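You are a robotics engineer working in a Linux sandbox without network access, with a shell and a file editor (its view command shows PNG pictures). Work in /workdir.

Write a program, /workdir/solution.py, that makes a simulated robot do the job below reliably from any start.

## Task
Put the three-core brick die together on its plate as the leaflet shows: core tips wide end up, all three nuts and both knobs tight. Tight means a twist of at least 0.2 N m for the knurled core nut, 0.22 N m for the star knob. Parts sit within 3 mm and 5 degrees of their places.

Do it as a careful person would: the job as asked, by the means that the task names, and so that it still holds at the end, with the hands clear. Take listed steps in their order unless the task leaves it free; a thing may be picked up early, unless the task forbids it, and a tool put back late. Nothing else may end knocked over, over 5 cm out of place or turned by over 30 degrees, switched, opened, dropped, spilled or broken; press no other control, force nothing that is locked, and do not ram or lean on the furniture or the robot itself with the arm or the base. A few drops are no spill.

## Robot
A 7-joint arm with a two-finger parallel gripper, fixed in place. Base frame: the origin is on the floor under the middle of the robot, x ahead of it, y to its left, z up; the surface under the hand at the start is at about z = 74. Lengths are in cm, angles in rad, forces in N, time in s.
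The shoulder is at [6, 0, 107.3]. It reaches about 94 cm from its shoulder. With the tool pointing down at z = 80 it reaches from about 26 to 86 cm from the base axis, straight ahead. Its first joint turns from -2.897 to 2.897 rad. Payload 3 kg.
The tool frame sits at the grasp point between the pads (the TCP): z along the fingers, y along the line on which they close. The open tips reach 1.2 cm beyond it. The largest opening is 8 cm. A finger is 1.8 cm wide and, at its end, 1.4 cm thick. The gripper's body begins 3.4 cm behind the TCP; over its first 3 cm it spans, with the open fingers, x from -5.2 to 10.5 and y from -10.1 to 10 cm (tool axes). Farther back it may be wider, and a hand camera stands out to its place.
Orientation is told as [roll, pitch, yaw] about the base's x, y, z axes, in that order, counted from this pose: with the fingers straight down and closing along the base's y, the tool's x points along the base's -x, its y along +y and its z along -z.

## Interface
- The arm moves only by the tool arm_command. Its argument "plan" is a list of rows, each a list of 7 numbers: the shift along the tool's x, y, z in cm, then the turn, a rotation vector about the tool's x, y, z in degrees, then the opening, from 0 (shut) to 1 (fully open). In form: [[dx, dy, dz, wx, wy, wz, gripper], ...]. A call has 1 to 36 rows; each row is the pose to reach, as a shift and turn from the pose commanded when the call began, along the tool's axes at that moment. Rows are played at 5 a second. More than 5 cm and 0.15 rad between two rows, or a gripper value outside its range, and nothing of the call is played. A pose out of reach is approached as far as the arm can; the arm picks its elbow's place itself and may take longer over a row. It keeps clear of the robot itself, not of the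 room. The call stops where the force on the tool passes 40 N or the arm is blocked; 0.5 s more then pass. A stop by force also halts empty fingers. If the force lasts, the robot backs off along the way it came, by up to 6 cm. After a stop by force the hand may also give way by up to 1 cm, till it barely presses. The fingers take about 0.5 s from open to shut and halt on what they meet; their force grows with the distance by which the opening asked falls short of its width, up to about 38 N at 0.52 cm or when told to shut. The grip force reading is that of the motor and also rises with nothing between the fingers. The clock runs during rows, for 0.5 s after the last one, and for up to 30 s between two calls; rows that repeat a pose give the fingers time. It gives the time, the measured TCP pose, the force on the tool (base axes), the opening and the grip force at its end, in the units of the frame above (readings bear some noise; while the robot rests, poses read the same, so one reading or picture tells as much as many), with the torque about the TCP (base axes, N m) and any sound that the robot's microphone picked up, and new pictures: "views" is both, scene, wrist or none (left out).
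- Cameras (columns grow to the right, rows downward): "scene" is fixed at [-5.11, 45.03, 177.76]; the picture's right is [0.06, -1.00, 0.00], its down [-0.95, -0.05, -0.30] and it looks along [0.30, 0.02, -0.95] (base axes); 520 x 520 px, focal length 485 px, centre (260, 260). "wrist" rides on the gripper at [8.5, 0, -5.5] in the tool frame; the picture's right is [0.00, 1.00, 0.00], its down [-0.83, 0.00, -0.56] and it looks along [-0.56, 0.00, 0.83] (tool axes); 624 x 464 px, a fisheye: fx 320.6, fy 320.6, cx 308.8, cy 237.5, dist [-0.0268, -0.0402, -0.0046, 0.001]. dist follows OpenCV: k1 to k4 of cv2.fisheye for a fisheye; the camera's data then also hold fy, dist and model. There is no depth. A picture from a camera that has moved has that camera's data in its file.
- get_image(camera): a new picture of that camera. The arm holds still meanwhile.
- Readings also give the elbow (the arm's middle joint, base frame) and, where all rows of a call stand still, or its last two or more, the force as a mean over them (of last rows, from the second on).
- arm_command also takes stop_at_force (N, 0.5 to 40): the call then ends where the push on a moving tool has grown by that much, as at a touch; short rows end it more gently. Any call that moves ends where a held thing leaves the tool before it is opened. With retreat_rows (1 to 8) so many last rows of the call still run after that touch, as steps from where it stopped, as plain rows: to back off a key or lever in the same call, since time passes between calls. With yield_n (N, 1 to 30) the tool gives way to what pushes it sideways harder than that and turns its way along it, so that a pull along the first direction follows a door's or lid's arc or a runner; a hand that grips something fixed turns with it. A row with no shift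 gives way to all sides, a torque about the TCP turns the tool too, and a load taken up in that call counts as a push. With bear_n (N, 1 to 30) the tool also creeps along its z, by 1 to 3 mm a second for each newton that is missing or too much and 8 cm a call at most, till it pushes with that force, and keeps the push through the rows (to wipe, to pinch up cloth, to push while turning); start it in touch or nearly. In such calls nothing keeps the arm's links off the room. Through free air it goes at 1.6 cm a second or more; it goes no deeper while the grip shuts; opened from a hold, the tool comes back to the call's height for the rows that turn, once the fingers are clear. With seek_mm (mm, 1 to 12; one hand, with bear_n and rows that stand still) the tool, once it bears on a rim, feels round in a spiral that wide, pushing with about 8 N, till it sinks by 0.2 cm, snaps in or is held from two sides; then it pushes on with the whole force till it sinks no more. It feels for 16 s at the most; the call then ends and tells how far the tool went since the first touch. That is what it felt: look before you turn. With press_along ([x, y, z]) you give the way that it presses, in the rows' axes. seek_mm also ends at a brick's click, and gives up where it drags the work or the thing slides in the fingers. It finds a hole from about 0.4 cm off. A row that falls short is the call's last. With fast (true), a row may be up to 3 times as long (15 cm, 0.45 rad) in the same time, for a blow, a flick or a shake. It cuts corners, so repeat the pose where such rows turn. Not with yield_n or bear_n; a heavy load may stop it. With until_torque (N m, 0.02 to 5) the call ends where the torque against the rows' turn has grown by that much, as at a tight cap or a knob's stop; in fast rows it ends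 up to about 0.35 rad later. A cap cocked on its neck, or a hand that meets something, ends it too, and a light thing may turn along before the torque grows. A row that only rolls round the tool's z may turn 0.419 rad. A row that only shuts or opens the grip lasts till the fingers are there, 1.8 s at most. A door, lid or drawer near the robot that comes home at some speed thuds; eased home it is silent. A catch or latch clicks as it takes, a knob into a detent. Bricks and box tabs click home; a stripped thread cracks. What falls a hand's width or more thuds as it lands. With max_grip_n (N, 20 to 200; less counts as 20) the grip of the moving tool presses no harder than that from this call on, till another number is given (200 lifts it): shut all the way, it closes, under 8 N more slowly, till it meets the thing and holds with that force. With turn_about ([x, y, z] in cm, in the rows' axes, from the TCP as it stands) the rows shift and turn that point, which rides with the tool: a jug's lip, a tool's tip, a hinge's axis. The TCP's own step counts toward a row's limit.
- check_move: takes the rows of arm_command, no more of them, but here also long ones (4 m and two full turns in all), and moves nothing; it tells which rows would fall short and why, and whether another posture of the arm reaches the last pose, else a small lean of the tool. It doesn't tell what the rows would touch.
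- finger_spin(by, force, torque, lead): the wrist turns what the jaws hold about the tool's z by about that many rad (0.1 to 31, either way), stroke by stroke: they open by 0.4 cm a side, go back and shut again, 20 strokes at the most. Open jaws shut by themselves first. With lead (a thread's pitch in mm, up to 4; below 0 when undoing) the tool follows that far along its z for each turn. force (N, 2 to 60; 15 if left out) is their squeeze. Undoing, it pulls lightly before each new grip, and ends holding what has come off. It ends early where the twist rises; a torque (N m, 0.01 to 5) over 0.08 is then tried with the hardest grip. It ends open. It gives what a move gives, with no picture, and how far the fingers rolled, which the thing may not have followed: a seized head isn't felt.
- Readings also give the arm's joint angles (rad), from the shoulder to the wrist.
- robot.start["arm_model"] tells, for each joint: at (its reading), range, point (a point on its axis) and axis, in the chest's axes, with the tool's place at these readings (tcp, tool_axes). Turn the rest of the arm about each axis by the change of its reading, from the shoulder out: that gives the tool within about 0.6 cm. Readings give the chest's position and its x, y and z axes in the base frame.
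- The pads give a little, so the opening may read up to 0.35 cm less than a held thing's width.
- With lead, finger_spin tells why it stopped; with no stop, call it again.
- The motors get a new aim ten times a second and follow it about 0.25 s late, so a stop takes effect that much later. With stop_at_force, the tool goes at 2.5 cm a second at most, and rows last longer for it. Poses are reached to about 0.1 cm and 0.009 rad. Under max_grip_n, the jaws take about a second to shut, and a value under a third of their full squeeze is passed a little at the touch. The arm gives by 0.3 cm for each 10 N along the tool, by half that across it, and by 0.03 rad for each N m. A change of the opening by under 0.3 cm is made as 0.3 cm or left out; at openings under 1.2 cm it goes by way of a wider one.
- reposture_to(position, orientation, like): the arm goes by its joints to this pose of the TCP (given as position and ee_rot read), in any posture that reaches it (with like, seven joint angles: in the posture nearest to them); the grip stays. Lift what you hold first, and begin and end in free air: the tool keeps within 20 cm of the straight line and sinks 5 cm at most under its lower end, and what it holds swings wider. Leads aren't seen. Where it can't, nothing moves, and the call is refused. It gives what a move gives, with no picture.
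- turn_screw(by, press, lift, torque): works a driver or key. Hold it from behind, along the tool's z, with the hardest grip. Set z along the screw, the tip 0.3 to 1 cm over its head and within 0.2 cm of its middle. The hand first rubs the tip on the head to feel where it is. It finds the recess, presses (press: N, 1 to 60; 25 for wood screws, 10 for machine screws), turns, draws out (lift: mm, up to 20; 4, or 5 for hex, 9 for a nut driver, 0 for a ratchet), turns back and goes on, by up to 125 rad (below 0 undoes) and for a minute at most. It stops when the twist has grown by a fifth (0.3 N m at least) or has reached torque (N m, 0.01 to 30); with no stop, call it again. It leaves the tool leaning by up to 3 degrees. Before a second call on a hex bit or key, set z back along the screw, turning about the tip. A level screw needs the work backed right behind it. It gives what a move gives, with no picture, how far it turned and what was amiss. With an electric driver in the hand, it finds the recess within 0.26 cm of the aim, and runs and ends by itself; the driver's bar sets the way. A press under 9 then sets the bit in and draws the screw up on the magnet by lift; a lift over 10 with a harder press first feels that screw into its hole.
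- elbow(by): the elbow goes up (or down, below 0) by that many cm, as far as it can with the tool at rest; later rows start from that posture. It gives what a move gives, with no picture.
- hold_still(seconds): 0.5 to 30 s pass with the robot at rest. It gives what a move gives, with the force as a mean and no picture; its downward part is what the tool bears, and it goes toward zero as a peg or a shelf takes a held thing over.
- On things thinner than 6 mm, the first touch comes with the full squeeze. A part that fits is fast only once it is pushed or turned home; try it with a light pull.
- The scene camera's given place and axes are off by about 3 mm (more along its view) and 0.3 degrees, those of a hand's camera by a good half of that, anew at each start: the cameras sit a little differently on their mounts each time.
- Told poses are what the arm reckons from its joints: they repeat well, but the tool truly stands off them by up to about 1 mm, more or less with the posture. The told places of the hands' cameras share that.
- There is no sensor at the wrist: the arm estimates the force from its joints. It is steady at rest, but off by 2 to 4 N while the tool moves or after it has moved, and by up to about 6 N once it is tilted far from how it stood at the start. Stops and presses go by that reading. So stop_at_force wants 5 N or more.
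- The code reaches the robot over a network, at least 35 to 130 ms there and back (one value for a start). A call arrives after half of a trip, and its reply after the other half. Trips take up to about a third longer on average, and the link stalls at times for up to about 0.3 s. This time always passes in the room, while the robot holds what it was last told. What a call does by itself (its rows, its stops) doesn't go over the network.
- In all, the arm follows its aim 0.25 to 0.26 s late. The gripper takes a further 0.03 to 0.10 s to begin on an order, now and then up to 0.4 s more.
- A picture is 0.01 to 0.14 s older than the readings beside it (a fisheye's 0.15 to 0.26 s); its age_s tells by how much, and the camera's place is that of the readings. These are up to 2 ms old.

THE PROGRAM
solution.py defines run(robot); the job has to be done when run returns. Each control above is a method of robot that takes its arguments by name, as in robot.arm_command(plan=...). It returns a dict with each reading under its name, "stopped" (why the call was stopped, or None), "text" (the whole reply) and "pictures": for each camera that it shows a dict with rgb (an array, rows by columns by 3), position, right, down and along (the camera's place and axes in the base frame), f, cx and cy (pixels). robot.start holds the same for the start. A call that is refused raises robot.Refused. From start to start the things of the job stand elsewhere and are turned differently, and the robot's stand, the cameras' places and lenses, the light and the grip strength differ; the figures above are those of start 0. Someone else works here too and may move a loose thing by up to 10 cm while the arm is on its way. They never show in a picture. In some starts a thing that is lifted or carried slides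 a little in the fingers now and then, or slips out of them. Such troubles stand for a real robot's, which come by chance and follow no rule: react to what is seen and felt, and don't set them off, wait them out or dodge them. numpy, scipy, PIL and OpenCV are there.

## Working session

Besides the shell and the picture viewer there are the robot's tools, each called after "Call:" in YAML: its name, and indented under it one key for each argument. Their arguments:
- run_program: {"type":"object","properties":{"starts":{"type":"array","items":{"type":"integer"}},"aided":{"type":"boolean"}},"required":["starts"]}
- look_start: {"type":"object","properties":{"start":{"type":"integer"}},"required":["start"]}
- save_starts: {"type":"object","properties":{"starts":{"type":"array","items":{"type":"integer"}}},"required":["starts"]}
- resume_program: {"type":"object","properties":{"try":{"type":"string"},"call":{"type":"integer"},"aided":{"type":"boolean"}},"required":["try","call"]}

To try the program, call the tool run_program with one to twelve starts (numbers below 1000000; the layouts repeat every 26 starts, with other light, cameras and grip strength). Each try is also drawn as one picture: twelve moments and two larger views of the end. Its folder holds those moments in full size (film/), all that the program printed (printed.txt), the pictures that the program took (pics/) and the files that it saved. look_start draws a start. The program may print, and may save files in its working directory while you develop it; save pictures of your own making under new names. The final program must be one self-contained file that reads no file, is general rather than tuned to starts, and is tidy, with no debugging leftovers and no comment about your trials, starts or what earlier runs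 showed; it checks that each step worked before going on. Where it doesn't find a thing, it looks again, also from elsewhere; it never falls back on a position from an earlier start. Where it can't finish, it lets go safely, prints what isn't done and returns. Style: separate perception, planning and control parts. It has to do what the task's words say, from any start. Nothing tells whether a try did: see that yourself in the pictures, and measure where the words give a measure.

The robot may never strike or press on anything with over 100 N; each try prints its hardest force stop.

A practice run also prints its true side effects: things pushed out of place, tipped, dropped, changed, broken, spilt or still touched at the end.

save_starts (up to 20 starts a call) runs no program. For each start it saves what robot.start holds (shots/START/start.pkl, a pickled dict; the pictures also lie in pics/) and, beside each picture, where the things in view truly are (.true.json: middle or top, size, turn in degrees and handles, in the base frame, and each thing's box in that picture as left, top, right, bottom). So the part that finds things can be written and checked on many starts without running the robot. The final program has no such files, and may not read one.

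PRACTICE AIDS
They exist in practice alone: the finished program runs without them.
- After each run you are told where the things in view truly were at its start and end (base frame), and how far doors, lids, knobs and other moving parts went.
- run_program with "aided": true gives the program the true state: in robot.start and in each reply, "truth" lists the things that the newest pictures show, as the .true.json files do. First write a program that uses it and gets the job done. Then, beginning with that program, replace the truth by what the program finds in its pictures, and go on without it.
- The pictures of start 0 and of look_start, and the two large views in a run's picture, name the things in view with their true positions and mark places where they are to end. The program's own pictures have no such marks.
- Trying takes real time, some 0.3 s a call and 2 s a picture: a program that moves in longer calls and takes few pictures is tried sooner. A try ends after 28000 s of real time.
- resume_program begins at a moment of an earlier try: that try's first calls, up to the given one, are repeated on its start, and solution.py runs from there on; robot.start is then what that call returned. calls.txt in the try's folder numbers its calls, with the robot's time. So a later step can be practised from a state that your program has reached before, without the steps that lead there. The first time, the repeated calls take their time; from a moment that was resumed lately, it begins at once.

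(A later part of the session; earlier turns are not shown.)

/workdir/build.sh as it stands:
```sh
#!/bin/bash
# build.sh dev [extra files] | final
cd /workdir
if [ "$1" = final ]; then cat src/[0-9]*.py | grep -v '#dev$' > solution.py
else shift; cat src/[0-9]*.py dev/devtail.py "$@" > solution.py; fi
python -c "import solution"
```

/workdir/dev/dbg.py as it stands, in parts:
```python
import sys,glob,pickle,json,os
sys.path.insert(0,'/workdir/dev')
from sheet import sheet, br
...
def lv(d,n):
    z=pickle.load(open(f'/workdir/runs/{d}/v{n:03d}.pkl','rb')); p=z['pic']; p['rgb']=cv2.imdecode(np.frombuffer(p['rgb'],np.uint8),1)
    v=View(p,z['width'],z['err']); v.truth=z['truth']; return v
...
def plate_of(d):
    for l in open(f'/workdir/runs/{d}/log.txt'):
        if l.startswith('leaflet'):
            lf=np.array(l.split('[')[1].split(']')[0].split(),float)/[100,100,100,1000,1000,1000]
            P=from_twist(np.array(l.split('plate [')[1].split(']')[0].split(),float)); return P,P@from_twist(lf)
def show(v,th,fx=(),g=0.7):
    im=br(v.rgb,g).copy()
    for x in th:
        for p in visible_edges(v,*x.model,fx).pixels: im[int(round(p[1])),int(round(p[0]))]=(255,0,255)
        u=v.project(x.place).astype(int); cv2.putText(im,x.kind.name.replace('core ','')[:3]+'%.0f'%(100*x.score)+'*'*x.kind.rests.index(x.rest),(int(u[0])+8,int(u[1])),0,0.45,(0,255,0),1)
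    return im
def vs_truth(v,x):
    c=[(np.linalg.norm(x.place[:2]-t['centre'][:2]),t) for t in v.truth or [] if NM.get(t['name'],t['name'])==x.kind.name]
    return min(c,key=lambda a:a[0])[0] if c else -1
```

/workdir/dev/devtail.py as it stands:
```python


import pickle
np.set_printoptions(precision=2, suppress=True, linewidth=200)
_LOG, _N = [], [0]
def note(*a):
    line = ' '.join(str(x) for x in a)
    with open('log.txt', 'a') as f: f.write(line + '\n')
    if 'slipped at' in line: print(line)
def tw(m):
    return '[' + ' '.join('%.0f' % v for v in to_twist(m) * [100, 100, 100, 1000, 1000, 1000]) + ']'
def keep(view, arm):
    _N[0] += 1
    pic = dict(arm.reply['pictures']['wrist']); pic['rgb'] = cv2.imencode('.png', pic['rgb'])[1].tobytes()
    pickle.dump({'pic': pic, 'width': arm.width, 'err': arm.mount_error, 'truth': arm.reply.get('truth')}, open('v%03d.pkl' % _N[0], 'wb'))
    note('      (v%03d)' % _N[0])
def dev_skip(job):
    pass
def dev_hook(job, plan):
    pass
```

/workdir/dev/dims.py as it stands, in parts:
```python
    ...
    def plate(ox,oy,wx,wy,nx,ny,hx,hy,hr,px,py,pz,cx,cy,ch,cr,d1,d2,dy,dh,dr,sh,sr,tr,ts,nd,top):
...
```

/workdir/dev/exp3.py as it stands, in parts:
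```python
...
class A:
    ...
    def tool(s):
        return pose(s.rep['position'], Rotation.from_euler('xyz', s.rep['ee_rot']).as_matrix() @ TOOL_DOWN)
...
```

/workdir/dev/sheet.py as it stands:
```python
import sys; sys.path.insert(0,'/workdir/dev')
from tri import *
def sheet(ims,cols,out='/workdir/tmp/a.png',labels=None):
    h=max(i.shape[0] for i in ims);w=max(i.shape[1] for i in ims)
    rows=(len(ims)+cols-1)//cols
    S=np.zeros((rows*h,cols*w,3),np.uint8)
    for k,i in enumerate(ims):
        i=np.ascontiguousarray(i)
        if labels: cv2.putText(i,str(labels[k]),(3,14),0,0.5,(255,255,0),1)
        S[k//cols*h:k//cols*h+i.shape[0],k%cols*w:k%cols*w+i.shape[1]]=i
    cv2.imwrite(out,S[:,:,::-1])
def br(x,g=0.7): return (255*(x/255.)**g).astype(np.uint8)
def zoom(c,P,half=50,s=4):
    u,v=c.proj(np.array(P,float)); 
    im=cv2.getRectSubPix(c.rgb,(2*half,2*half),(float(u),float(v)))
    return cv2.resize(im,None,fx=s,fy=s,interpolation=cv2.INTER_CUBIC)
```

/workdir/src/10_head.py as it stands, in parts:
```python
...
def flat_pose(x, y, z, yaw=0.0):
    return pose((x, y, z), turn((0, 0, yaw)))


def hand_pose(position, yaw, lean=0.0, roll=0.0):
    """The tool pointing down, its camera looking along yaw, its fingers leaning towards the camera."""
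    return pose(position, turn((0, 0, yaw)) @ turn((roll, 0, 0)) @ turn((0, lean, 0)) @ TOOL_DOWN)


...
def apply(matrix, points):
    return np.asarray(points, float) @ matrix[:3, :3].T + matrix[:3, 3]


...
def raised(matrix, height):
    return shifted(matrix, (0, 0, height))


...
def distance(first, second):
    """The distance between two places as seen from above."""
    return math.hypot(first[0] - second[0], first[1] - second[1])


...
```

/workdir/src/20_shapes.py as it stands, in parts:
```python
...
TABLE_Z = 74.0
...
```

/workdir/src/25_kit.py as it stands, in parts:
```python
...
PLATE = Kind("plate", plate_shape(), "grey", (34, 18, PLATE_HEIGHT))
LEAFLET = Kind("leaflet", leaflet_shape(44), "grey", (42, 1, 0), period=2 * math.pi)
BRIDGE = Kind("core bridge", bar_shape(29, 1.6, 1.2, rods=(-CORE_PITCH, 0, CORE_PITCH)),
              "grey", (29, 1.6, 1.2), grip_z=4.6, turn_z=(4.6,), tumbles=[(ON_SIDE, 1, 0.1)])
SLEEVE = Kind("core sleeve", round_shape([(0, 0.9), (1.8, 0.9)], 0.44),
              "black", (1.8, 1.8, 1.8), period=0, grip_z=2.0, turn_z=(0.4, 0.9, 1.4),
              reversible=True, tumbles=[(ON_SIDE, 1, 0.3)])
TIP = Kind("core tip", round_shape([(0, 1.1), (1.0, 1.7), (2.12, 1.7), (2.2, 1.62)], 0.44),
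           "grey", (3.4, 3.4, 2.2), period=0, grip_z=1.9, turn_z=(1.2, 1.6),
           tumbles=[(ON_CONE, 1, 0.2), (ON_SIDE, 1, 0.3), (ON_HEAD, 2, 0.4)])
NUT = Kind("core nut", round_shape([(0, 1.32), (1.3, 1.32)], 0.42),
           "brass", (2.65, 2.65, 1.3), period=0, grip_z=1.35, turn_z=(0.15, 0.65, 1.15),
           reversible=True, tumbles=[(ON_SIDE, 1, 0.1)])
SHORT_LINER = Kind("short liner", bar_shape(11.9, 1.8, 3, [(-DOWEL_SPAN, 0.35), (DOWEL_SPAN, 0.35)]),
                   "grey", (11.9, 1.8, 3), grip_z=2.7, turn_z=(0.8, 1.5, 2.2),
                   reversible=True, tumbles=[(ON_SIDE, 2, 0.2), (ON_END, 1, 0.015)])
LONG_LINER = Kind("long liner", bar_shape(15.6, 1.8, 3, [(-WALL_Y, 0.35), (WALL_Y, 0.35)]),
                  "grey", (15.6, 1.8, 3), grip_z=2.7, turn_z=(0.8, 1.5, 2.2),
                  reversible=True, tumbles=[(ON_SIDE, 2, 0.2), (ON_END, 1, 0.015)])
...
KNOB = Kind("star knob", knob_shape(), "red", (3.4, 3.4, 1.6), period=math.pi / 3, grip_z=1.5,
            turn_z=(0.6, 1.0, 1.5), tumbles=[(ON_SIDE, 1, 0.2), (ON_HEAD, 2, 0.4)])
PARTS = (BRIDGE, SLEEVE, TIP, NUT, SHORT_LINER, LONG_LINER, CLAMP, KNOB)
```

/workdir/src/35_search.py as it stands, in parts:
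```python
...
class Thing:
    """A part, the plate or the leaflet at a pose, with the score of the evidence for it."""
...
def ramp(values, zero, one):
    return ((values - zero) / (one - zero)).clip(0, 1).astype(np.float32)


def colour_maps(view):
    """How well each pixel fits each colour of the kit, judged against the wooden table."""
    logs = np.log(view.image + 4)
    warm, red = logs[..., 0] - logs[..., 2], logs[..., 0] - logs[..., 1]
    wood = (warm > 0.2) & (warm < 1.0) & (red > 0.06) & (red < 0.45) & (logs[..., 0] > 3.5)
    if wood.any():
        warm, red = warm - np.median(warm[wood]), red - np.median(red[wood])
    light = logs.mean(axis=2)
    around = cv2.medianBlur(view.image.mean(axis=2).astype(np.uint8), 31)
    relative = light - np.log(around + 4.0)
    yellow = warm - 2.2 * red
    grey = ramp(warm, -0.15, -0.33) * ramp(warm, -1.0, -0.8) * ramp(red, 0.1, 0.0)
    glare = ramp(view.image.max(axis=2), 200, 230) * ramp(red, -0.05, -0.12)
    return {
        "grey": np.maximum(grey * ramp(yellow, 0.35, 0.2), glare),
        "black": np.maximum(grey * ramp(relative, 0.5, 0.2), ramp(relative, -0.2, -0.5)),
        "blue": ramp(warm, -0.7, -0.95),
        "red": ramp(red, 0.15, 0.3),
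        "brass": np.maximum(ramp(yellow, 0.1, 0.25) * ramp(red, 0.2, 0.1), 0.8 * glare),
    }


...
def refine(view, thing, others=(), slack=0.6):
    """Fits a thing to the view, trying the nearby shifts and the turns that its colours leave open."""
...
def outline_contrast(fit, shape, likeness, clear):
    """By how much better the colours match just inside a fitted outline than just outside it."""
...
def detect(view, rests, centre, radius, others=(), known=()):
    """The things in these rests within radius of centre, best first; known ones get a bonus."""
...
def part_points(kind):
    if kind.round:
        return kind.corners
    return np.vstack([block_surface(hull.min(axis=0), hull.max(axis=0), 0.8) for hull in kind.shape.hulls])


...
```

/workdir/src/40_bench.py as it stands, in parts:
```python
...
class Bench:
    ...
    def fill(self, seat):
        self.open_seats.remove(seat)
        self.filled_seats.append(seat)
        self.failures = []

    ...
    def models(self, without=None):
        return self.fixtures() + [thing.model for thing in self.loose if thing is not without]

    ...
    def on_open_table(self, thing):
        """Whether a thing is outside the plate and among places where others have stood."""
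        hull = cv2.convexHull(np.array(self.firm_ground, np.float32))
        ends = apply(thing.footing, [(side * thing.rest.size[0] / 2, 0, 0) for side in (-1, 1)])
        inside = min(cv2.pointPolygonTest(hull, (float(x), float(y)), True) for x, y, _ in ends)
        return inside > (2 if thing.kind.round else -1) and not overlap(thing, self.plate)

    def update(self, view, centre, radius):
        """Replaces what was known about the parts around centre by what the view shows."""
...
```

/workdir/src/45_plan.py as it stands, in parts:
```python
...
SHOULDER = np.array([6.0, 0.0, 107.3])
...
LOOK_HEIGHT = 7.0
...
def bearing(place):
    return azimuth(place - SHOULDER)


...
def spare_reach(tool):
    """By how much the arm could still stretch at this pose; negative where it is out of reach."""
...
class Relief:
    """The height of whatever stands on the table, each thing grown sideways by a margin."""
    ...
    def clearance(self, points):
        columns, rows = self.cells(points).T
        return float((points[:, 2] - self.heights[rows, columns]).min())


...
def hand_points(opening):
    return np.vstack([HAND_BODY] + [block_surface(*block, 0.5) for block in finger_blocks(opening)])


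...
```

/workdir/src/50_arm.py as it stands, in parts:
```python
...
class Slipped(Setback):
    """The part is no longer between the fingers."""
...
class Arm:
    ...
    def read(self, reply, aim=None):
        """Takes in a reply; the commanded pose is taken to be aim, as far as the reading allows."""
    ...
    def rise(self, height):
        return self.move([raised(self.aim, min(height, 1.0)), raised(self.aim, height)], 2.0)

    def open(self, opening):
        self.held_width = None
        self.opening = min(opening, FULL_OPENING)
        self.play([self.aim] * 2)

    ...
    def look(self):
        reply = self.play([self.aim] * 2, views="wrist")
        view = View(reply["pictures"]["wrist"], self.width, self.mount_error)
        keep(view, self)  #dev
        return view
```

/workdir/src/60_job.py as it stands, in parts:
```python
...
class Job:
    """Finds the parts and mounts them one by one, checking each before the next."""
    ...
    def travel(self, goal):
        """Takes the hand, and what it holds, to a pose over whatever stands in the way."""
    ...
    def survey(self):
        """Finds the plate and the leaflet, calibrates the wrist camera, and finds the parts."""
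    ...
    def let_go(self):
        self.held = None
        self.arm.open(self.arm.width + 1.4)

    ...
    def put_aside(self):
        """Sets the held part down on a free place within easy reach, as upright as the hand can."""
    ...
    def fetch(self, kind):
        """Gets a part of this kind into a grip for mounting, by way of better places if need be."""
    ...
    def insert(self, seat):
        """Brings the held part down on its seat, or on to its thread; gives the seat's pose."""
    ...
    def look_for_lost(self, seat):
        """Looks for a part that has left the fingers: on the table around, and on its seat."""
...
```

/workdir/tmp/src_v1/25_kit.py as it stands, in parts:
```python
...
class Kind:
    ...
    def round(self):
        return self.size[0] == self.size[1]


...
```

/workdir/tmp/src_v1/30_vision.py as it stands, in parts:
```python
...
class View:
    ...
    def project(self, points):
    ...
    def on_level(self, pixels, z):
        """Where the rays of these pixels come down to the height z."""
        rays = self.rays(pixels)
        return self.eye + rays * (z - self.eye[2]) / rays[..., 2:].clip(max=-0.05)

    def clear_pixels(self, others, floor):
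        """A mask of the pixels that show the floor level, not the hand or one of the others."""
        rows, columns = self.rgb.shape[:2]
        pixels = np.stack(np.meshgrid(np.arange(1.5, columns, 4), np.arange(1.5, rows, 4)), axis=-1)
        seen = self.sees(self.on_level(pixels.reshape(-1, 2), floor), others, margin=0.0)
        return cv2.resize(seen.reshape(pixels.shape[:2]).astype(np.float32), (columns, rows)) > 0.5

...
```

Call:
run_program:
  starts: [0,3,6,7]
  aided: true

```text
start 0: the program ran to its end; ended at 531 s after 184 calls; force stops 1, the hardest at 40 N; side effects: none; picture: runs/013_start0/film.png
truly, at the start (base frame, cm): core bridge middle [29.5, 43.1, 77.1], turned -46.0 degrees; core sleeve middle [59.0, 27.5, 74.9], turned 134.0 degrees; core tip middle [56.0, 37.8, 75.1], turned 156.0 degrees; core sleeve middle [58.6, 54.0, 74.9], turned 96.0 degrees; core tip middle [52.7, 26.4, 75.1], turned -63.0 degrees; core sleeve middle [70.3, 37.6, 74.9], turned -25.0 degrees; core tip middle [62.2, 44.3, 75.1], turned 128.0 degrees; short liner middle [14.1, 64.2, 75.5], turned -34.0 degrees; short liner middle [21.1, 71.0, 75.5], turned -37.0 degrees; short liner middle [22.7, 82.2, 75.5], turned -112.0 degrees; short liner middle [42.9, 65.6, 75.5], turned -31.0 degrees; long liner middle [6.6, 60.8, 75.5], turned -56.0 degrees; clamp bar middle [20.3, 36.1, 74.5], turned -46.0 degrees; long liner middle [-1.2, 59.2, 75.5], turned 145.0 degrees; clamp bar middle [23.5, 41.1, 74.5], turned -36.0 degrees; knurled core nut middle [40.8, 27.3, 74.6], turned 109.0 degrees
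truly, at the end (base frame, cm): core bridge middle [37.9, 52.2, 78.0], turned -45.0 degrees; core sleeve middle [58.9, 27.4, 74.9], turned 132.0 degrees; core tip middle [32.8, 57.3, 79.0], turned 155.0 degrees; core sleeve middle [58.6, 54.0, 74.9], turned 96.0 degrees; core tip middle [52.3, 26.0, 75.5], turned -54.0 degrees; core tip middle [62.2, 44.3, 75.1], turned 128.0 degrees; short liner middle [47.6, 52.2, 77.7], turned -45.0 degrees; short liner middle [21.2, 71.4, 75.5], turned -40.0 degrees; short liner middle [22.7, 82.2, 75.5], turned -112.0 degrees; short liner middle [42.9, 65.6, 75.5], turned -31.0 degrees; long liner middle [47.6, 42.4, 77.7], turned -135.0 degrees; clamp bar middle [20.3, 36.1, 74.5], turned -46.0 degrees; long liner middle [13.8, 65.4, 75.5], turned 168.0 degrees; clamp bar middle [23.5, 41.1, 74.5], turned -36.0 degrees; knurled core nut middle [32.9, 57.3, 81.5], turned 110.0 degrees; knurled core nut middle [58.5, 18.3, 74.6], turned 180.0 degrees
Trying again at the core sleeve: dropped for the test.
   slipped at 107.0 [59.01 27.54 78.48] plate frame [32.25 -2.56  4.47]
Trying again at the core tip: dropped for the test.
   slipped at 173.8 [52.76 26.49 78.51] plate frame [28.57 -7.72  4.5 ]
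Trying again at the core nut: dropped for the test.
   slipped at 243.5 [40.84 27.33 78.45] plate frame [ 19.54 -15.55   4.44]
Trying again at the short liner: the arm did not get to its goal.
Trying again at the long liner: dropped for the test.
   slipped at 384.6 [14.75 65.2  79.45] plate frame [-25.68  -7.19   5.44]
   slipped at 482.6 [43.25 17.88 78.46] plate frame [ 27.92 -20.53   4.45]
The die is assembled, with its nuts and knobs tight.

start 3: the program ran to its end; ended at 299 s after 78 calls; force stops 1, the hardest at 44 N; side effects: none; picture: runs/013_start3/film.png
truly, at the start (base frame, cm): core bridge middle [33.4, 45.2, 77.1], turned -47.0 degrees; core sleeve middle [67.6, 52.8, 74.9], turned 3.0 degrees; core tip middle [56.2, 19.1, 75.1], turned 140.0 degrees; core sleeve middle [40.2, 21.3, 74.9], turned 139.0 degrees; core tip middle [57.3, 36.0, 75.1], turned 33.0 degrees; core sleeve middle [63.0, 45.2, 74.9], turned -92.0 degrees; core tip middle [76.8, 50.5, 75.1], turned 153.0 degrees; short liner middle [15.2, 72.4, 75.5], turned -47.0 degrees; short liner middle [20.6, 74.0, 75.5], turned -47.0 degrees; short liner middle [21.0, 80.5, 75.5], turned -49.0 degrees; short liner middle [26.1, 85.5, 75.5], turned 150.0 degrees; long liner middle [9.2, 61.3, 75.5], turned -62.0 degrees; clamp bar middle [9.2, 52.5, 74.5], turned -45.0 degrees; long liner middle [12.0, 69.4, 75.5], turned -44.0 degrees; clamp bar middle [27.2, 44.1, 74.5], turned -40.0 degrees; knurled core nut middle [39.1, 27.9, 74.6], turned 102.0 degrees
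truly, at the end (base frame, cm): core bridge middle [29.6, 44.7, 75.3], turned -37.0 degrees; core sleeve middle [67.6, 52.8, 74.9], turned 3.0 degrees; core tip middle [56.2, 19.1, 75.1], turned 140.0 degrees; core sleeve middle [40.2, 21.3, 74.9], turned 139.0 degrees; core tip middle [57.3, 36.0, 75.1], turned 33.0 degrees; core sleeve middle [63.0, 45.2, 74.9], turned -92.0 degrees; core tip middle [76.8, 50.5, 75.1], turned 153.0 degrees; short liner middle [15.2, 72.4, 75.5], turned -47.0 degrees; short liner middle [20.6, 74.0, 75.5], turned -47.0 degrees; short liner middle [21.0, 80.5, 75.5], turned -49.0 degrees; short liner middle [26.1, 85.5, 75.5], turned 150.0 degrees; long liner middle [9.2, 61.3, 75.5], turned -62.0 degrees; clamp bar middle [9.2, 52.5, 74.5], turned -45.0 degrees; long liner middle [12.0, 69.4, 75.5], turned -44.0 degrees; clamp bar middle [27.2, 44.0, 74.5], turned -40.0 degrees; knurled core nut middle [39.1, 27.9, 74.6], turned 102.0 degrees
Trying again at the core bridge: the arm did not get to its goal.
Trying again at the core bridge: the core bridge sits askew in the fingers.
Stopped: no core bridge was found that can be gripped. Not mounted: core bridge, core sleeve, core tip, core nut, short liner, long liner, core sleeve, core sleeve, core tip, core tip, core nut, core nut, short liner, short liner, short liner, long liner, clamp bar, clamp bar, star knob, star knob.

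start 6: the program ran to its end; ended at 645 s after 204 calls; force stops 0; side effects: none; picture: runs/013_start6/film.png
truly, at the start (base frame, cm): core bridge middle [29.6, 34.8, 77.1], turned -50.0 degrees; core sleeve middle [56.5, 14.4, 74.9], turned -151.0 degrees; core tip middle [53.0, 17.7, 75.1], turned -59.0 degrees; core sleeve middle [80.7, 19.8, 74.9], turned 50.0 degrees; core tip middle [50.7, 25.5, 75.1], turned -42.0 degrees; core sleeve middle [41.3, 18.8, 74.9], turned -72.0 degrees; core tip middle [65.9, 35.8, 75.1], turned -151.0 degrees; short liner middle [21.7, 83.1, 75.5], turned -161.0 degrees; short liner middle [18.0, 62.5, 75.5], turned 119.0 degrees; short liner middle [20.3, 69.1, 75.5], turned -42.0 degrees; short liner middle [26.9, 72.9, 75.5], turned -26.0 degrees; long liner middle [7.6, 52.3, 75.5], turned -39.0 degrees; clamp bar middle [12.9, 37.7, 74.5], turned -50.0 degrees; long liner middle [8.3, 58.6, 75.5], turned -51.0 degrees; clamp bar middle [25.5, 32.5, 74.5], turned -45.0 degrees; knurled core nut middle [59.4, 4.8, 74.6], turned -54.0 degrees
truly, at the end (base frame, cm): core bridge middle [38.0, 45.0, 78.0], turned -45.0 degrees; core sleeve middle [32.9, 50.1, 77.0], turned -91.0 degrees; core tip middle [52.5, 17.4, 75.5], turned -57.0 degrees; core sleeve middle [80.7, 19.8, 74.9], turned 50.0 degrees; core tip middle [32.9, 50.1, 79.0], turned -12.0 degrees; core sleeve middle [41.4, 18.9, 74.9], turned -47.0 degrees; core tip middle [65.9, 35.8, 75.1], turned -151.0 degrees; short liner middle [21.7, 83.1, 75.5], turned -161.0 degrees; short liner middle [17.2, 59.6, 74.9], turned 165.0 degrees; short liner middle [47.6, 45.2, 77.7], turned -45.0 degrees; short liner middle [27.2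, 73.3, 75.5], turned -27.0 degrees; long liner middle [19.0, 69.1, 74.9], turned -172.0 degrees; clamp bar middle [12.9, 37.7, 74.5], turned -50.0 degrees; long liner middle [47.5, 35.4, 77.7], turned -135.0 degrees; clamp bar middle [25.5, 32.5, 74.5], turned -45.0 degrees; knurled core nut middle [32.9, 50.1, 81.5], turned -25.0 degrees
Trying again at the core sleeve: dropped for the test.
   slipped at 161.2 [41.31 18.8  78.49] plate frame [ 20.96 -16.1    4.51]
Trying again at the core tip: dropped for the test.
   slipped at 229.1 [53.04 17.71 78.51] plate frame [29.99 -8.53  4.53]
Trying again at the core nut: dropped for the test.
   slipped at 295.2 [59.49  8.81 78.49] plate frame [ 40.85 -10.2    4.51]
Trying again at the short liner: dropped for the test.
   slipped at 382.8 [18.17 62.7  79.61] plate frame [-26.52  -1.69   5.62]
Trying again at the long liner: dropped for the test.
   slipped at 478.2 [19.62 66.46 79.51] plate frame [-28.18   1.99   5.52]
   slipped at 587.8 [44.16 14.99 78.41] plate frame [ 25.68 -16.76   4.43]
The die is assembled, with its nuts and knobs tight.

start 7: the program ran to its end; ended at 597 s after 202 calls; force stops 0; side effects: none; picture: runs/013_start7/film.png
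truly, at the start (base frame, cm): core bridge middle [29.9, 40.5, 77.1], turned -45.0 degrees; core sleeve middle [60.3, 38.6, 74.9], turned -103.0 degrees; core tip middle [54.8, 23.6, 75.1], turned 98.0 degrees; core sleeve middle [66.1, 25.9, 74.9], turned -59.0 degrees; core tip middle [68.0, 35.7, 75.1], turned -73.0 degrees; core sleeve middle [59.5, 53.0, 74.9], turned -125.0 degrees; core tip middle [75.5, 41.8, 75.1], turned -22.0 degrees; short liner middle [27.2, 64.7, 75.5], turned -142.0 degrees; short liner middle [18.4, 77.8, 75.5], turned -139.0 degrees; short liner middle [41.0, 68.8, 75.5], turned 158.0 degrees; short liner middle [26.8, 77.0, 75.5], turned -131.0 degrees; long liner middle [3.2, 59.4, 75.5], turned 158.0 degrees; clamp bar middle [24.5, 30.4, 74.5], turned -45.0 degrees; long liner middle [12.0, 60.4, 75.5], turned -41.0 degrees; clamp bar middle [26.6, 36.3, 74.5], turned -39.0 degrees; knurled core nut middle [46.7, 16.9, 74.6], turned 159.0 degrees
truly, at the end (base frame, cm): core bridge middle [41.4, 48.6, 78.0], turned -45.0 degrees; core sleeve middle [60.3, 38.6, 74.9], turned -103.0 degrees; core tip middle [56.2, 25.5, 75.1], turned -171.0 degrees; core sleeve middle [36.3, 53.7, 77.0], turned -74.0 degrees; core tip middle [36.4, 53.8, 79.0], turned -71.0 degrees; core sleeve middle [59.3, 50.9, 74.9], turned -47.0 degrees; core tip middle [75.5, 41.8, 75.1], turned -22.0 degrees; short liner middle [51.1, 48.7, 77.7], turned 135.0 degrees; short liner middle [13.8, 76.3, 74.9], turned -137.0 degrees; short liner middle [41.0, 68.8, 75.5], turned 158.0 degrees; short liner middle [26.8, 77.0, 75.5], turned -131.0 degrees; long liner middle [51.1, 38.9, 77.7], turned 45.0 degrees; clamp bar middle [24.5, 30.4, 74.5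], turned -45.0 degrees; long liner middle [12.0, 60.4, 75.5], turned -41.0 degrees; clamp bar middle [26.6, 36.3, 74.5], turned -39.0 degrees; knurled core nut middle [36.3, 53.7, 81.5], turned -170.0 degrees
Trying again at the core sleeve: dropped for the test.
   slipped at 115.0 [59.52 50.98 78.48] plate frame [11.04 14.43  4.5 ]
Trying again at the core tip: dropped for the test.
   slipped at 183.6 [54.83 23.64 78.53] plate frame [27.03 -8.24  4.54]
Trying again at the core tip: the core tip is not between the fingers.
Trying again at the core nut: dropped for the test.
   slipped at 281.2 [48.72 19.   78.52] plate frame [ 25.98 -15.84   4.53]
Trying again at the short liner: dropped for the test.
   slipped at 364.2 [16.31 73.73 79.46] plate frame [-35.62   0.03   5.49]
Trying again at the long liner: dropped for the test.
   slipped at 458.0 [13.18 51.35 79.46] plate frame [-22.03 -18.03   5.48]
   slipped at 544.9 [42.69 21.84 78.43] plate frame [ 19.7  -18.08   4.44]
The die is assembled, with its nuts and knobs tight.
```

```bash
cd /workdir; dev/lg.sh 013_start0 013_start6 013_start7 | cut -c1-260; sed -n '/^core bridge/,$p' runs/013_start3/log.txt | grep -v "(v0\|survey" | cut -c1-220 | head -40; grep -B8 -A3 "stopped" runs/013_start0/log.txt | grep -B8 -A3 "40 N" | cut -c1-200
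```

```text
== 013_start0
 S S S
bridge t55: d-0.02 s0.78
sleeve t86: {drop} !dropped for the test SLIP d0.04 s0.73
tip t153: {drop} !dropped for the test SLIP d0.04 s0.73
nut t222: {drop} !dropped for the test SLIP d0.02 s0.82 s0.85 s0.82
shortL t301: F40 !the arm did not get to its goal d0.02 s0.99
longL t351: {drop} !dropped for the test SLIP d2.54 f0.01 s0.88
star knob t454: {drop} SLIP ASIDE0 ASIDE0
== 013_start6
 S S S S S S S S
bridge t109: d-0.01 s0.71
sleeve t142: {drop} !dropped for the test SLIP d0.05 s0.87
tip t208: {drop} !dropped for the test SLIP d0.03 s0.71
nut t274: {drop} !dropped for the test SLIP d-0.02 s0.84 s0.79 s0.77
shortL t353: {drop} !dropped for the test SLIP d-0.03 s1.00
longL t447: {drop} !dropped for the test SLIP d2.84 f0.02 s0.78
star knob t562: {drop} SLIP ASIDE0 ASIDE0
== 013_start7
 S S S S
bridge t65: d0.07 s0.68
sleeve t98: {drop} !dropped for the test SLIP d0.10 s0.78
tip t163: {drop} !dropped for the test SLIP !the core tip is not between the fingers d1.52 f0.11 s0.68
nut t260: {drop} !dropped for the test SLIP d0.11 s0.81 s0.80 s0.74
shortL t338: {drop} !dropped for the test SLIP d0.05 s0.99
longL t425: {drop} !dropped for the test SLIP d0.07 s0.84
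star knob t521: {drop} SLIP ASIDE0 ASIDE0
core bridge [0. 0.] t 56.8
   Grip [33.39 45.22 74.59] rest 0 r 53 turn -0.28 [0. 0.] open 3.0 regrips 0 cost 0.1
      seen (0.85, 0, array([-0.03, -0.  ,  0.03]))
      at part 0.78 0.83 [-0 1 -0 -0 0 1]
      width 0.78 0.8
      stopped: row 18: the force on the tool passed its limit at 44 N (the read [33.44, 45.22, 80.34] [-2.2, -0.3, -3.3] 0.78
SETBACK the arm did not get to its goal
      in hand core bridge firm 0.20 [-0 -1 -0 2 1 2]
SETBACK the core bridge sits askew in the fingers
   aside [31.51 47.71 74.6 ] rest 0 turn -0.22 [0. 0.] Landing(lean=np.float64(0.0), height=np.float64(4.668965826740481), regrips=np.int64(0), cost=np.float64(0.021888874493300715))
      in hand core bridge firm 0.19 [-0 0 0 0 0 1]
   aside [31.54 47.74 74.6 ] rest 0 turn -0.22 [0. 0.] Landing(lean=np.float64(0.0), height=np.float64(4.676079768202181), regrips=np.int64(0), cost=np.float64(0.02386199120972022))
      stopped: row 3: the force on the tool changed by as much as was asked; th [31.49, 47.81, 80.1] [-1.9, 0.5, -2.1] 0.78
      put 1.45
   Grip [31.54 47.74 74.6 ] rest 0 r 54 turn -0.22 [0. 0.] open 3.0 regrips 0 cost 0.0
      seen None
      sits 0.82 77 [-5 5 79 0 -0 0]
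short liner [6.67 6.9 ] t 301.1
   Grip [14.16 64.27 75.49] rest 0 r 65 turn 1.10 [0. 0.] open 4.0 regrips 0 cost 1.1
      (v037)
      seen (1.07, 0, array([-0.07,  0.01,  0.01]))
      (v038)
      at part 0.87 0.78 [-1 0 3 0 -0 0]
      width 1.78 1.8
      stopped: row 15: the force on the tool passed its limit at 40 N (the read [14.0, 64.33, 80.5] [-0.4, -4.6, 0.9] 1.78
SETBACK the arm did not get to its goal
      (v039)
      in hand short liner firm 0.77 [-1 1 0 0 -1 -1]
```

```bash
cd /workdir; grep -B7 -A5 "SETBACK the core tip is not" runs/013_start7/log.txt | cut -c1-170; grep survey runs/013_start6/log.txt; python - <<'E'
import sys,time,re; sys.path.insert(0,'/workdir/dev')
from dbg import *
ims=[]
L_=open('runs/013_start7/log.txt').read(); pre=L_[:L_.index('SETBACK the core tip is not')]; n=int(re.findall(r'\(v(\d+)\)',pre)[-1])
for d,n in (('013_start7',n-1),('013_start7',n),('013_start6',8),):
    v=lv(d,n); P,L=plate_of(d); fx=[(PLATE.shape,P),(LEAFLET.shape,L)]
    c=v.on_level(v.centre,TABLE_Z); R=27 if v.eye[2]>100 else 14
    th=detect(v,[k.upright for k in PARTS]+TIP.rests[1:]*(R<20),c,R,fx)
    print(d,n,[(x.kind.name[-6:],x.kind.rests.index(x.rest),round(float(x.score),2),round(float(vs_truth(v,x)),2)) for x in th], [t['centre'] for t in v.truth if t['name']=='core tip'])
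    ims.append(show(v,th,fx))
sheet(ims,3)
E
```

```text
   slipped at 183.6 [54.83 23.64 78.53] plate frame [27.03 -8.24  4.54]
      (v024)
   Grip [68.04 35.72 75.11] rest 0 r 72 turn 0.00 [0. 0.] open 5.6 regrips 0 cost 0.0
      (v025)
      seen (0.86, 0, array([-0.02,  0.02,  0.01]))
      (v026)
      at part 0.39 0.00 [-1 -1 3 0 -0 0]
SETBACK the core tip is not between the fingers
      (v027)
   Grip [66.92 43.88 75.1 ] rest 0 r 75 turn 0.00 [0. 0.] open 5.6 regrips 0 cost 0.0
      (v028)
      seen (0.85, 0, array([0.01, 0.02, 0.  ]))
      (v029)
  survey (-26, -9) [1, 0, 0, 0, 4, 2, 2, 0]
  survey (26, -9) [1, 2, 3, 3, 4, 2, 2, 2]
  survey (0, -9) [1, 2, 3, 3, 4, 2, 2, 2]
  survey (30, 8) [1, 3, 3, 3, 4, 2, 2, 2]
  survey (-30, 8) [1, 3, 3, 3, 4, 2, 2, 2]
  survey (0, 8) [1, 3, 3, 3, 4, 2, 2, 2]
  survey (46, -6) [1, 3, 3, 4, 4, 2, 2, 2]
  survey (-46, -6) [1, 3, 3, 4, 4, 2, 2, 2]
013_start7 25 [('re nut', 0, 0.85, 22.14), ('sleeve', 0, 0.83, 0.03), ('re tip', 0, 0.77, 0.06), ('re tip', 0, 0.68, 0.06), ('re nut', 0, 0.47, 30.14)] [[56.2, 25.5, 75.1], [68.0, 35.7, 75.1], [75.5, 41.8, 75.1]]
013_start7 26 [('sleeve', 0, 0.69, 0.08), ('re nut', 0, 0.45, 22.16), ('re tip', 0, 0.45, 0.1)] [[56.2, 25.5, 75.1], [67.0, 43.9, 75.1], [75.5, 41.8, 75.1]]
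013_start6 8 [('sleeve', 0, 0.95, 0.07), ('r knob', 0, 0.95, -1.0), ('r knob', 0, 0.95, -1.0), ('sleeve', 0, 0.93, 0.03), ('bridge', 0, 0.91, 0.14), ('re tip', 0, 0.76, 0.05), ('re tip', 0, 0.75, 0.01), ('re tip', 0, 0.71, 0.24), ('re nut', 0, 0.68, 0.12), ('mp bar', 0, 0.61, 1.49), ('re nut', 0, 0.6, 14.78), ('re nut', 0, 0.57, 27.98)] [[53.0, 17.7, 75.1], [50.7, 25.5, 75.1], [65.9, 35.8, 75.1]]
```

View /workdir/tmp/a.png

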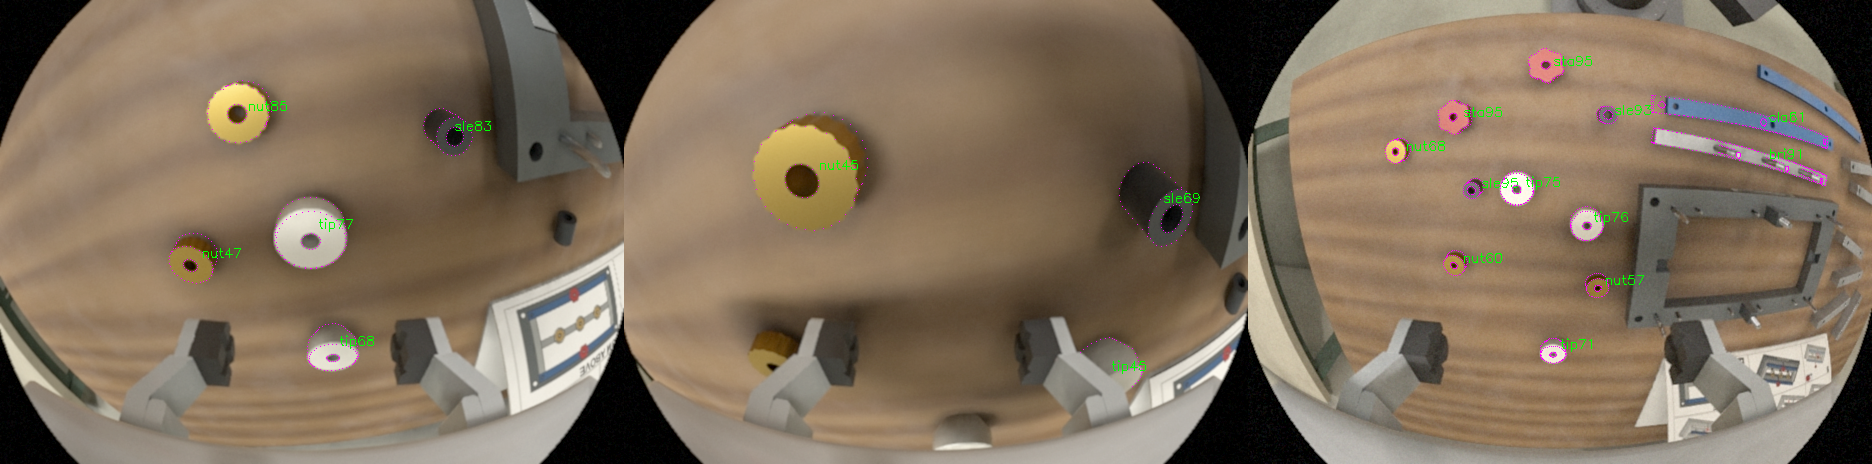

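```bash
cd /workdir; cat > dev/t_nut.py <<'E'
import sys,time,re; sys.path.insert(0,'/workdir/dev')
from dbg import *
ims=[]
for d,n in (('013_start7',25),('013_start6',8),('012_start1',24),('012_start4',8),('013_start0',8),('012_start2',8),('012_start5',8),('013_start3',8)):
    v=lv(d,n); P,L=plate_of(d); fx=[(PLATE.shape,P),(LEAFLET.shape,L)]
    c=v.on_level(v.centre,TABLE_Z); R=27 if v.eye[2]>100 else 16
    th=detect(v,[NUT.upright],c,R,fx); col=colour_maps(v); cl=v.clear_pixels(fx,TABLE_Z)
    o=[]
    for x in th:
        f=refine(v,x,fx,0.3); o.append('%.2f(s%.2f c%.2f)'%(x.score,f.support,outline_contrast(f,NUT.shape,col['brass'],cl)))
        u=v.project(x.place).astype(int); u=np.clip(u,35,[589,429]); sl=np.s_[u[1]-35:u[1]+35,u[0]-35:u[0]+35]
        if x.score<0.62 and len(ims)<20: ims+= [cv2.resize(v.rgb[sl],None,fx=2,fy=2),cv2.resize(np.dstack([(col['brass'][sl]*255).astype(np.uint8)]*3),None,fx=2,fy=2)]
    print(d,n,o)
sheet(ims,10)
E
python dev/t_nut.py
```

```text
013_start7 25 ['0.85(s0.84 c0.79)', '0.47(s0.72 c0.52)']
013_start6 8 ['0.68(s0.85 c0.65)', '0.60(s0.77 c0.62)', '0.57(s0.79 c0.57)']
012_start1 24 ['0.59(s0.78 c0.60)', '0.52(s0.79 c0.53)']
012_start4 8 ['0.67(s0.86 c0.62)', '0.59(s1.00 c0.47)']
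013_start0 8 ['0.93(s0.93 c0.82)', '0.82(s0.91 c0.72)', '0.62(s0.81 c0.61)']
012_start2 8 ['0.96(s0.97 c0.91)', '0.85(s0.84 c0.79)', '0.61(s0.69 c0.71)']
012_start5 8 ['0.94(s0.96 c0.88)', '0.59(s0.78 c0.61)', '0.51(s0.73 c0.56)']
013_start3 8 ['0.97(s0.97 c0.84)', '0.90(s0.93 c0.84)', '0.46(s0.78 c0.46)']
```

View /workdir/tmp/a.png

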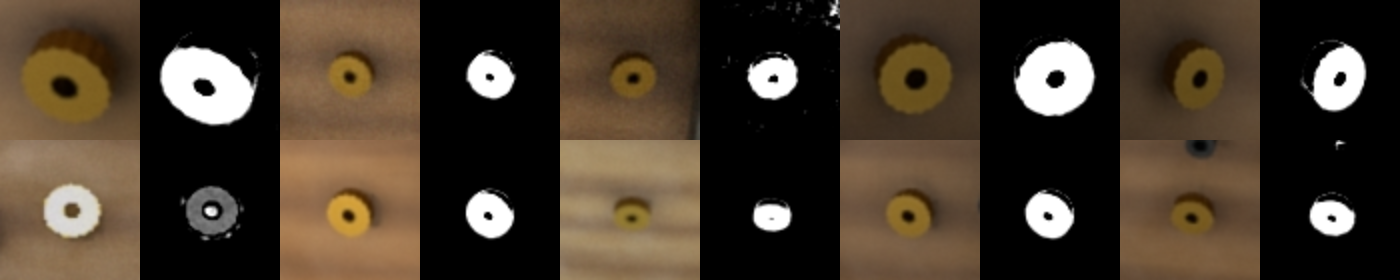

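```bash
cd /workdir; python - <<'E'
s=open('src/35_search.py').read()
s=s.replace('''"red": ramp(red, 0.15, 0.3),''','''"red": ramp(red, 0.15, 0.3) * ramp(yellow, 0.0, -0.15),''')
s=s.replace('''np.maximum(ramp(yellow, 0.1, 0.25) * ramp(red, 0.2, 0.1), 0.8 * glare),''','''np.maximum.reduce([ramp(yellow, 0.1, 0.25) * ramp(red, 0.2, 0.1),
                                    ramp(warm, 0.35, 0.55) * ramp(yellow, -0.2, 0.0), 0.8 * glare]),''')
open('src/35_search.py','w').write(s)
E
sed -i 's/x.score<0.62/x.score<0.85/' dev/t_nut.py; python dev/t_nut.py
cat > dev/x8.py <<'E'

_DROPPED = set()
ORDER = (BRIDGE, SLEEVE, TIP, NUT, SHORT_LINER, LONG_LINER, KNOB)
def x_work(self):
    self.survey()
    for kind in ORDER:
        note(kind.name, '[', 't', self.arm.reply['time'])
        seat = [s for s in self.bench.open_seats if s.kind is kind][0]
        self.bench.failures = []; setback = None
        for _ in range(5):
            try:
                if isinstance(setback, Slipped): self.look_for_lost(seat)
                elif setback and not self.held:
                    self.arm.rise(LOOK_HEIGHT); self.bench.update(self.arm.look(), self.arm.tool[:3, 3], 13)
                if not self.held: self.fetch(kind)
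                if kind is BRIDGE:
                    self.insert(seat); self.let_go(); self.arm.rise(7); self.bench.fill(seat)
                else: self.put_aside()
                break
            except Setback as s:
                note('SETBACK', s); setback = s
            except Stuck as s:
                note('SETBACK STUCK', s); break
        if self.held: return
Job.work = x_work
_ph = plan_handling
def plan_handling(bench, things, hand_yaw):
    odd = [t for t in things if t.rest is not t.kind.upright and t.score > 0.45]
    return _ph(bench, odd or things, hand_yaw)
def dev_hook(job, plan):
    kind, arm = job.held, job.arm
    if kind in _DROPPED or plan.regrips: return
    _DROPPED.add(kind)
    flip = int(arm.reply['time'] * 10) % 2 and kind in (TIP, KNOB)
    relief = Relief(job.bench.models(), 4.0)
    body = np.vstack([hand_points(6), apply(job.in_hand, part_points(kind))])
    best = None
    for x, y, t in product(range(-42, 46, 3), range(-20, 16, 3), (0, 0.8, 1.5, -0.8)):
        p = apply(job.bench.plate.pose, (x, y, 0))
        if not 40 < distance(p, SHOULDER) < 70 or (abs(x) < 20 and abs(y) < 12): continue
        lean, roll = (1.6, 0) if flip else (1.25, 0) if kind.round or kind is BRIDGE else (0, 0.75)
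        goal = hand_pose(p, bearing(p) + t, lean, roll)
        goal = raised(goal, 0.4 - relief.clearance(apply(goal, body)))
        low = relief.clearance(apply(goal @ job.in_hand, part_points(kind)) * (1, 1, 0) + (0, 0, TABLE_Z))
        if spare_reach(goal) < 2 or not job.bench.on_open_table(Thing(kind, flat_pose(*p, bearing(p) + t))): continue
        c = goal[2, 3] - 3 * low + 0.02 * distance(p, arm.tool[:3, 3])
        if best is None or c < best[0]: best = c, goal
    job.travel(best[1]); note('   X drop')
    arm.open(arm.width + 2)
    job.travel(hand_pose(best[1][:3, 3] + (0, 0, 8), arm.yaw))
    raise Slipped('dropped for the test')
E
./build.sh dev dev/x8.py
```

```text
013_start7 25 ['0.86(s0.84 c0.87)', '0.72(s0.72 c0.87)']
013_start6 8 ['0.85(s0.85 c0.90)', '0.80(s0.81 c0.88)', '0.77(s0.77 c0.92)']
012_start1 24 ['0.79(s0.78 c0.86)', '0.79(s0.80 c0.79)']
012_start4 8 ['0.86(s0.86 c0.93)', '0.59(s1.00 c0.47)']
013_start0 8 ['0.93(s0.93 c0.82)', '0.91(s0.91 c0.91)', '0.80(s0.80 c0.92)']
012_start2 8 ['0.96(s0.97 c0.91)', '0.85(s0.84 c0.92)', '0.68(s0.69 c0.87)']
012_start5 8 ['0.94(s0.96 c0.94)', '0.78(s0.78 c0.93)', '0.74(s0.73 c0.93)']
013_start3 8 ['0.97(s0.97 c0.90)', '0.90(s0.93 c0.85)', '0.76(s0.78 c0.86)']
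```

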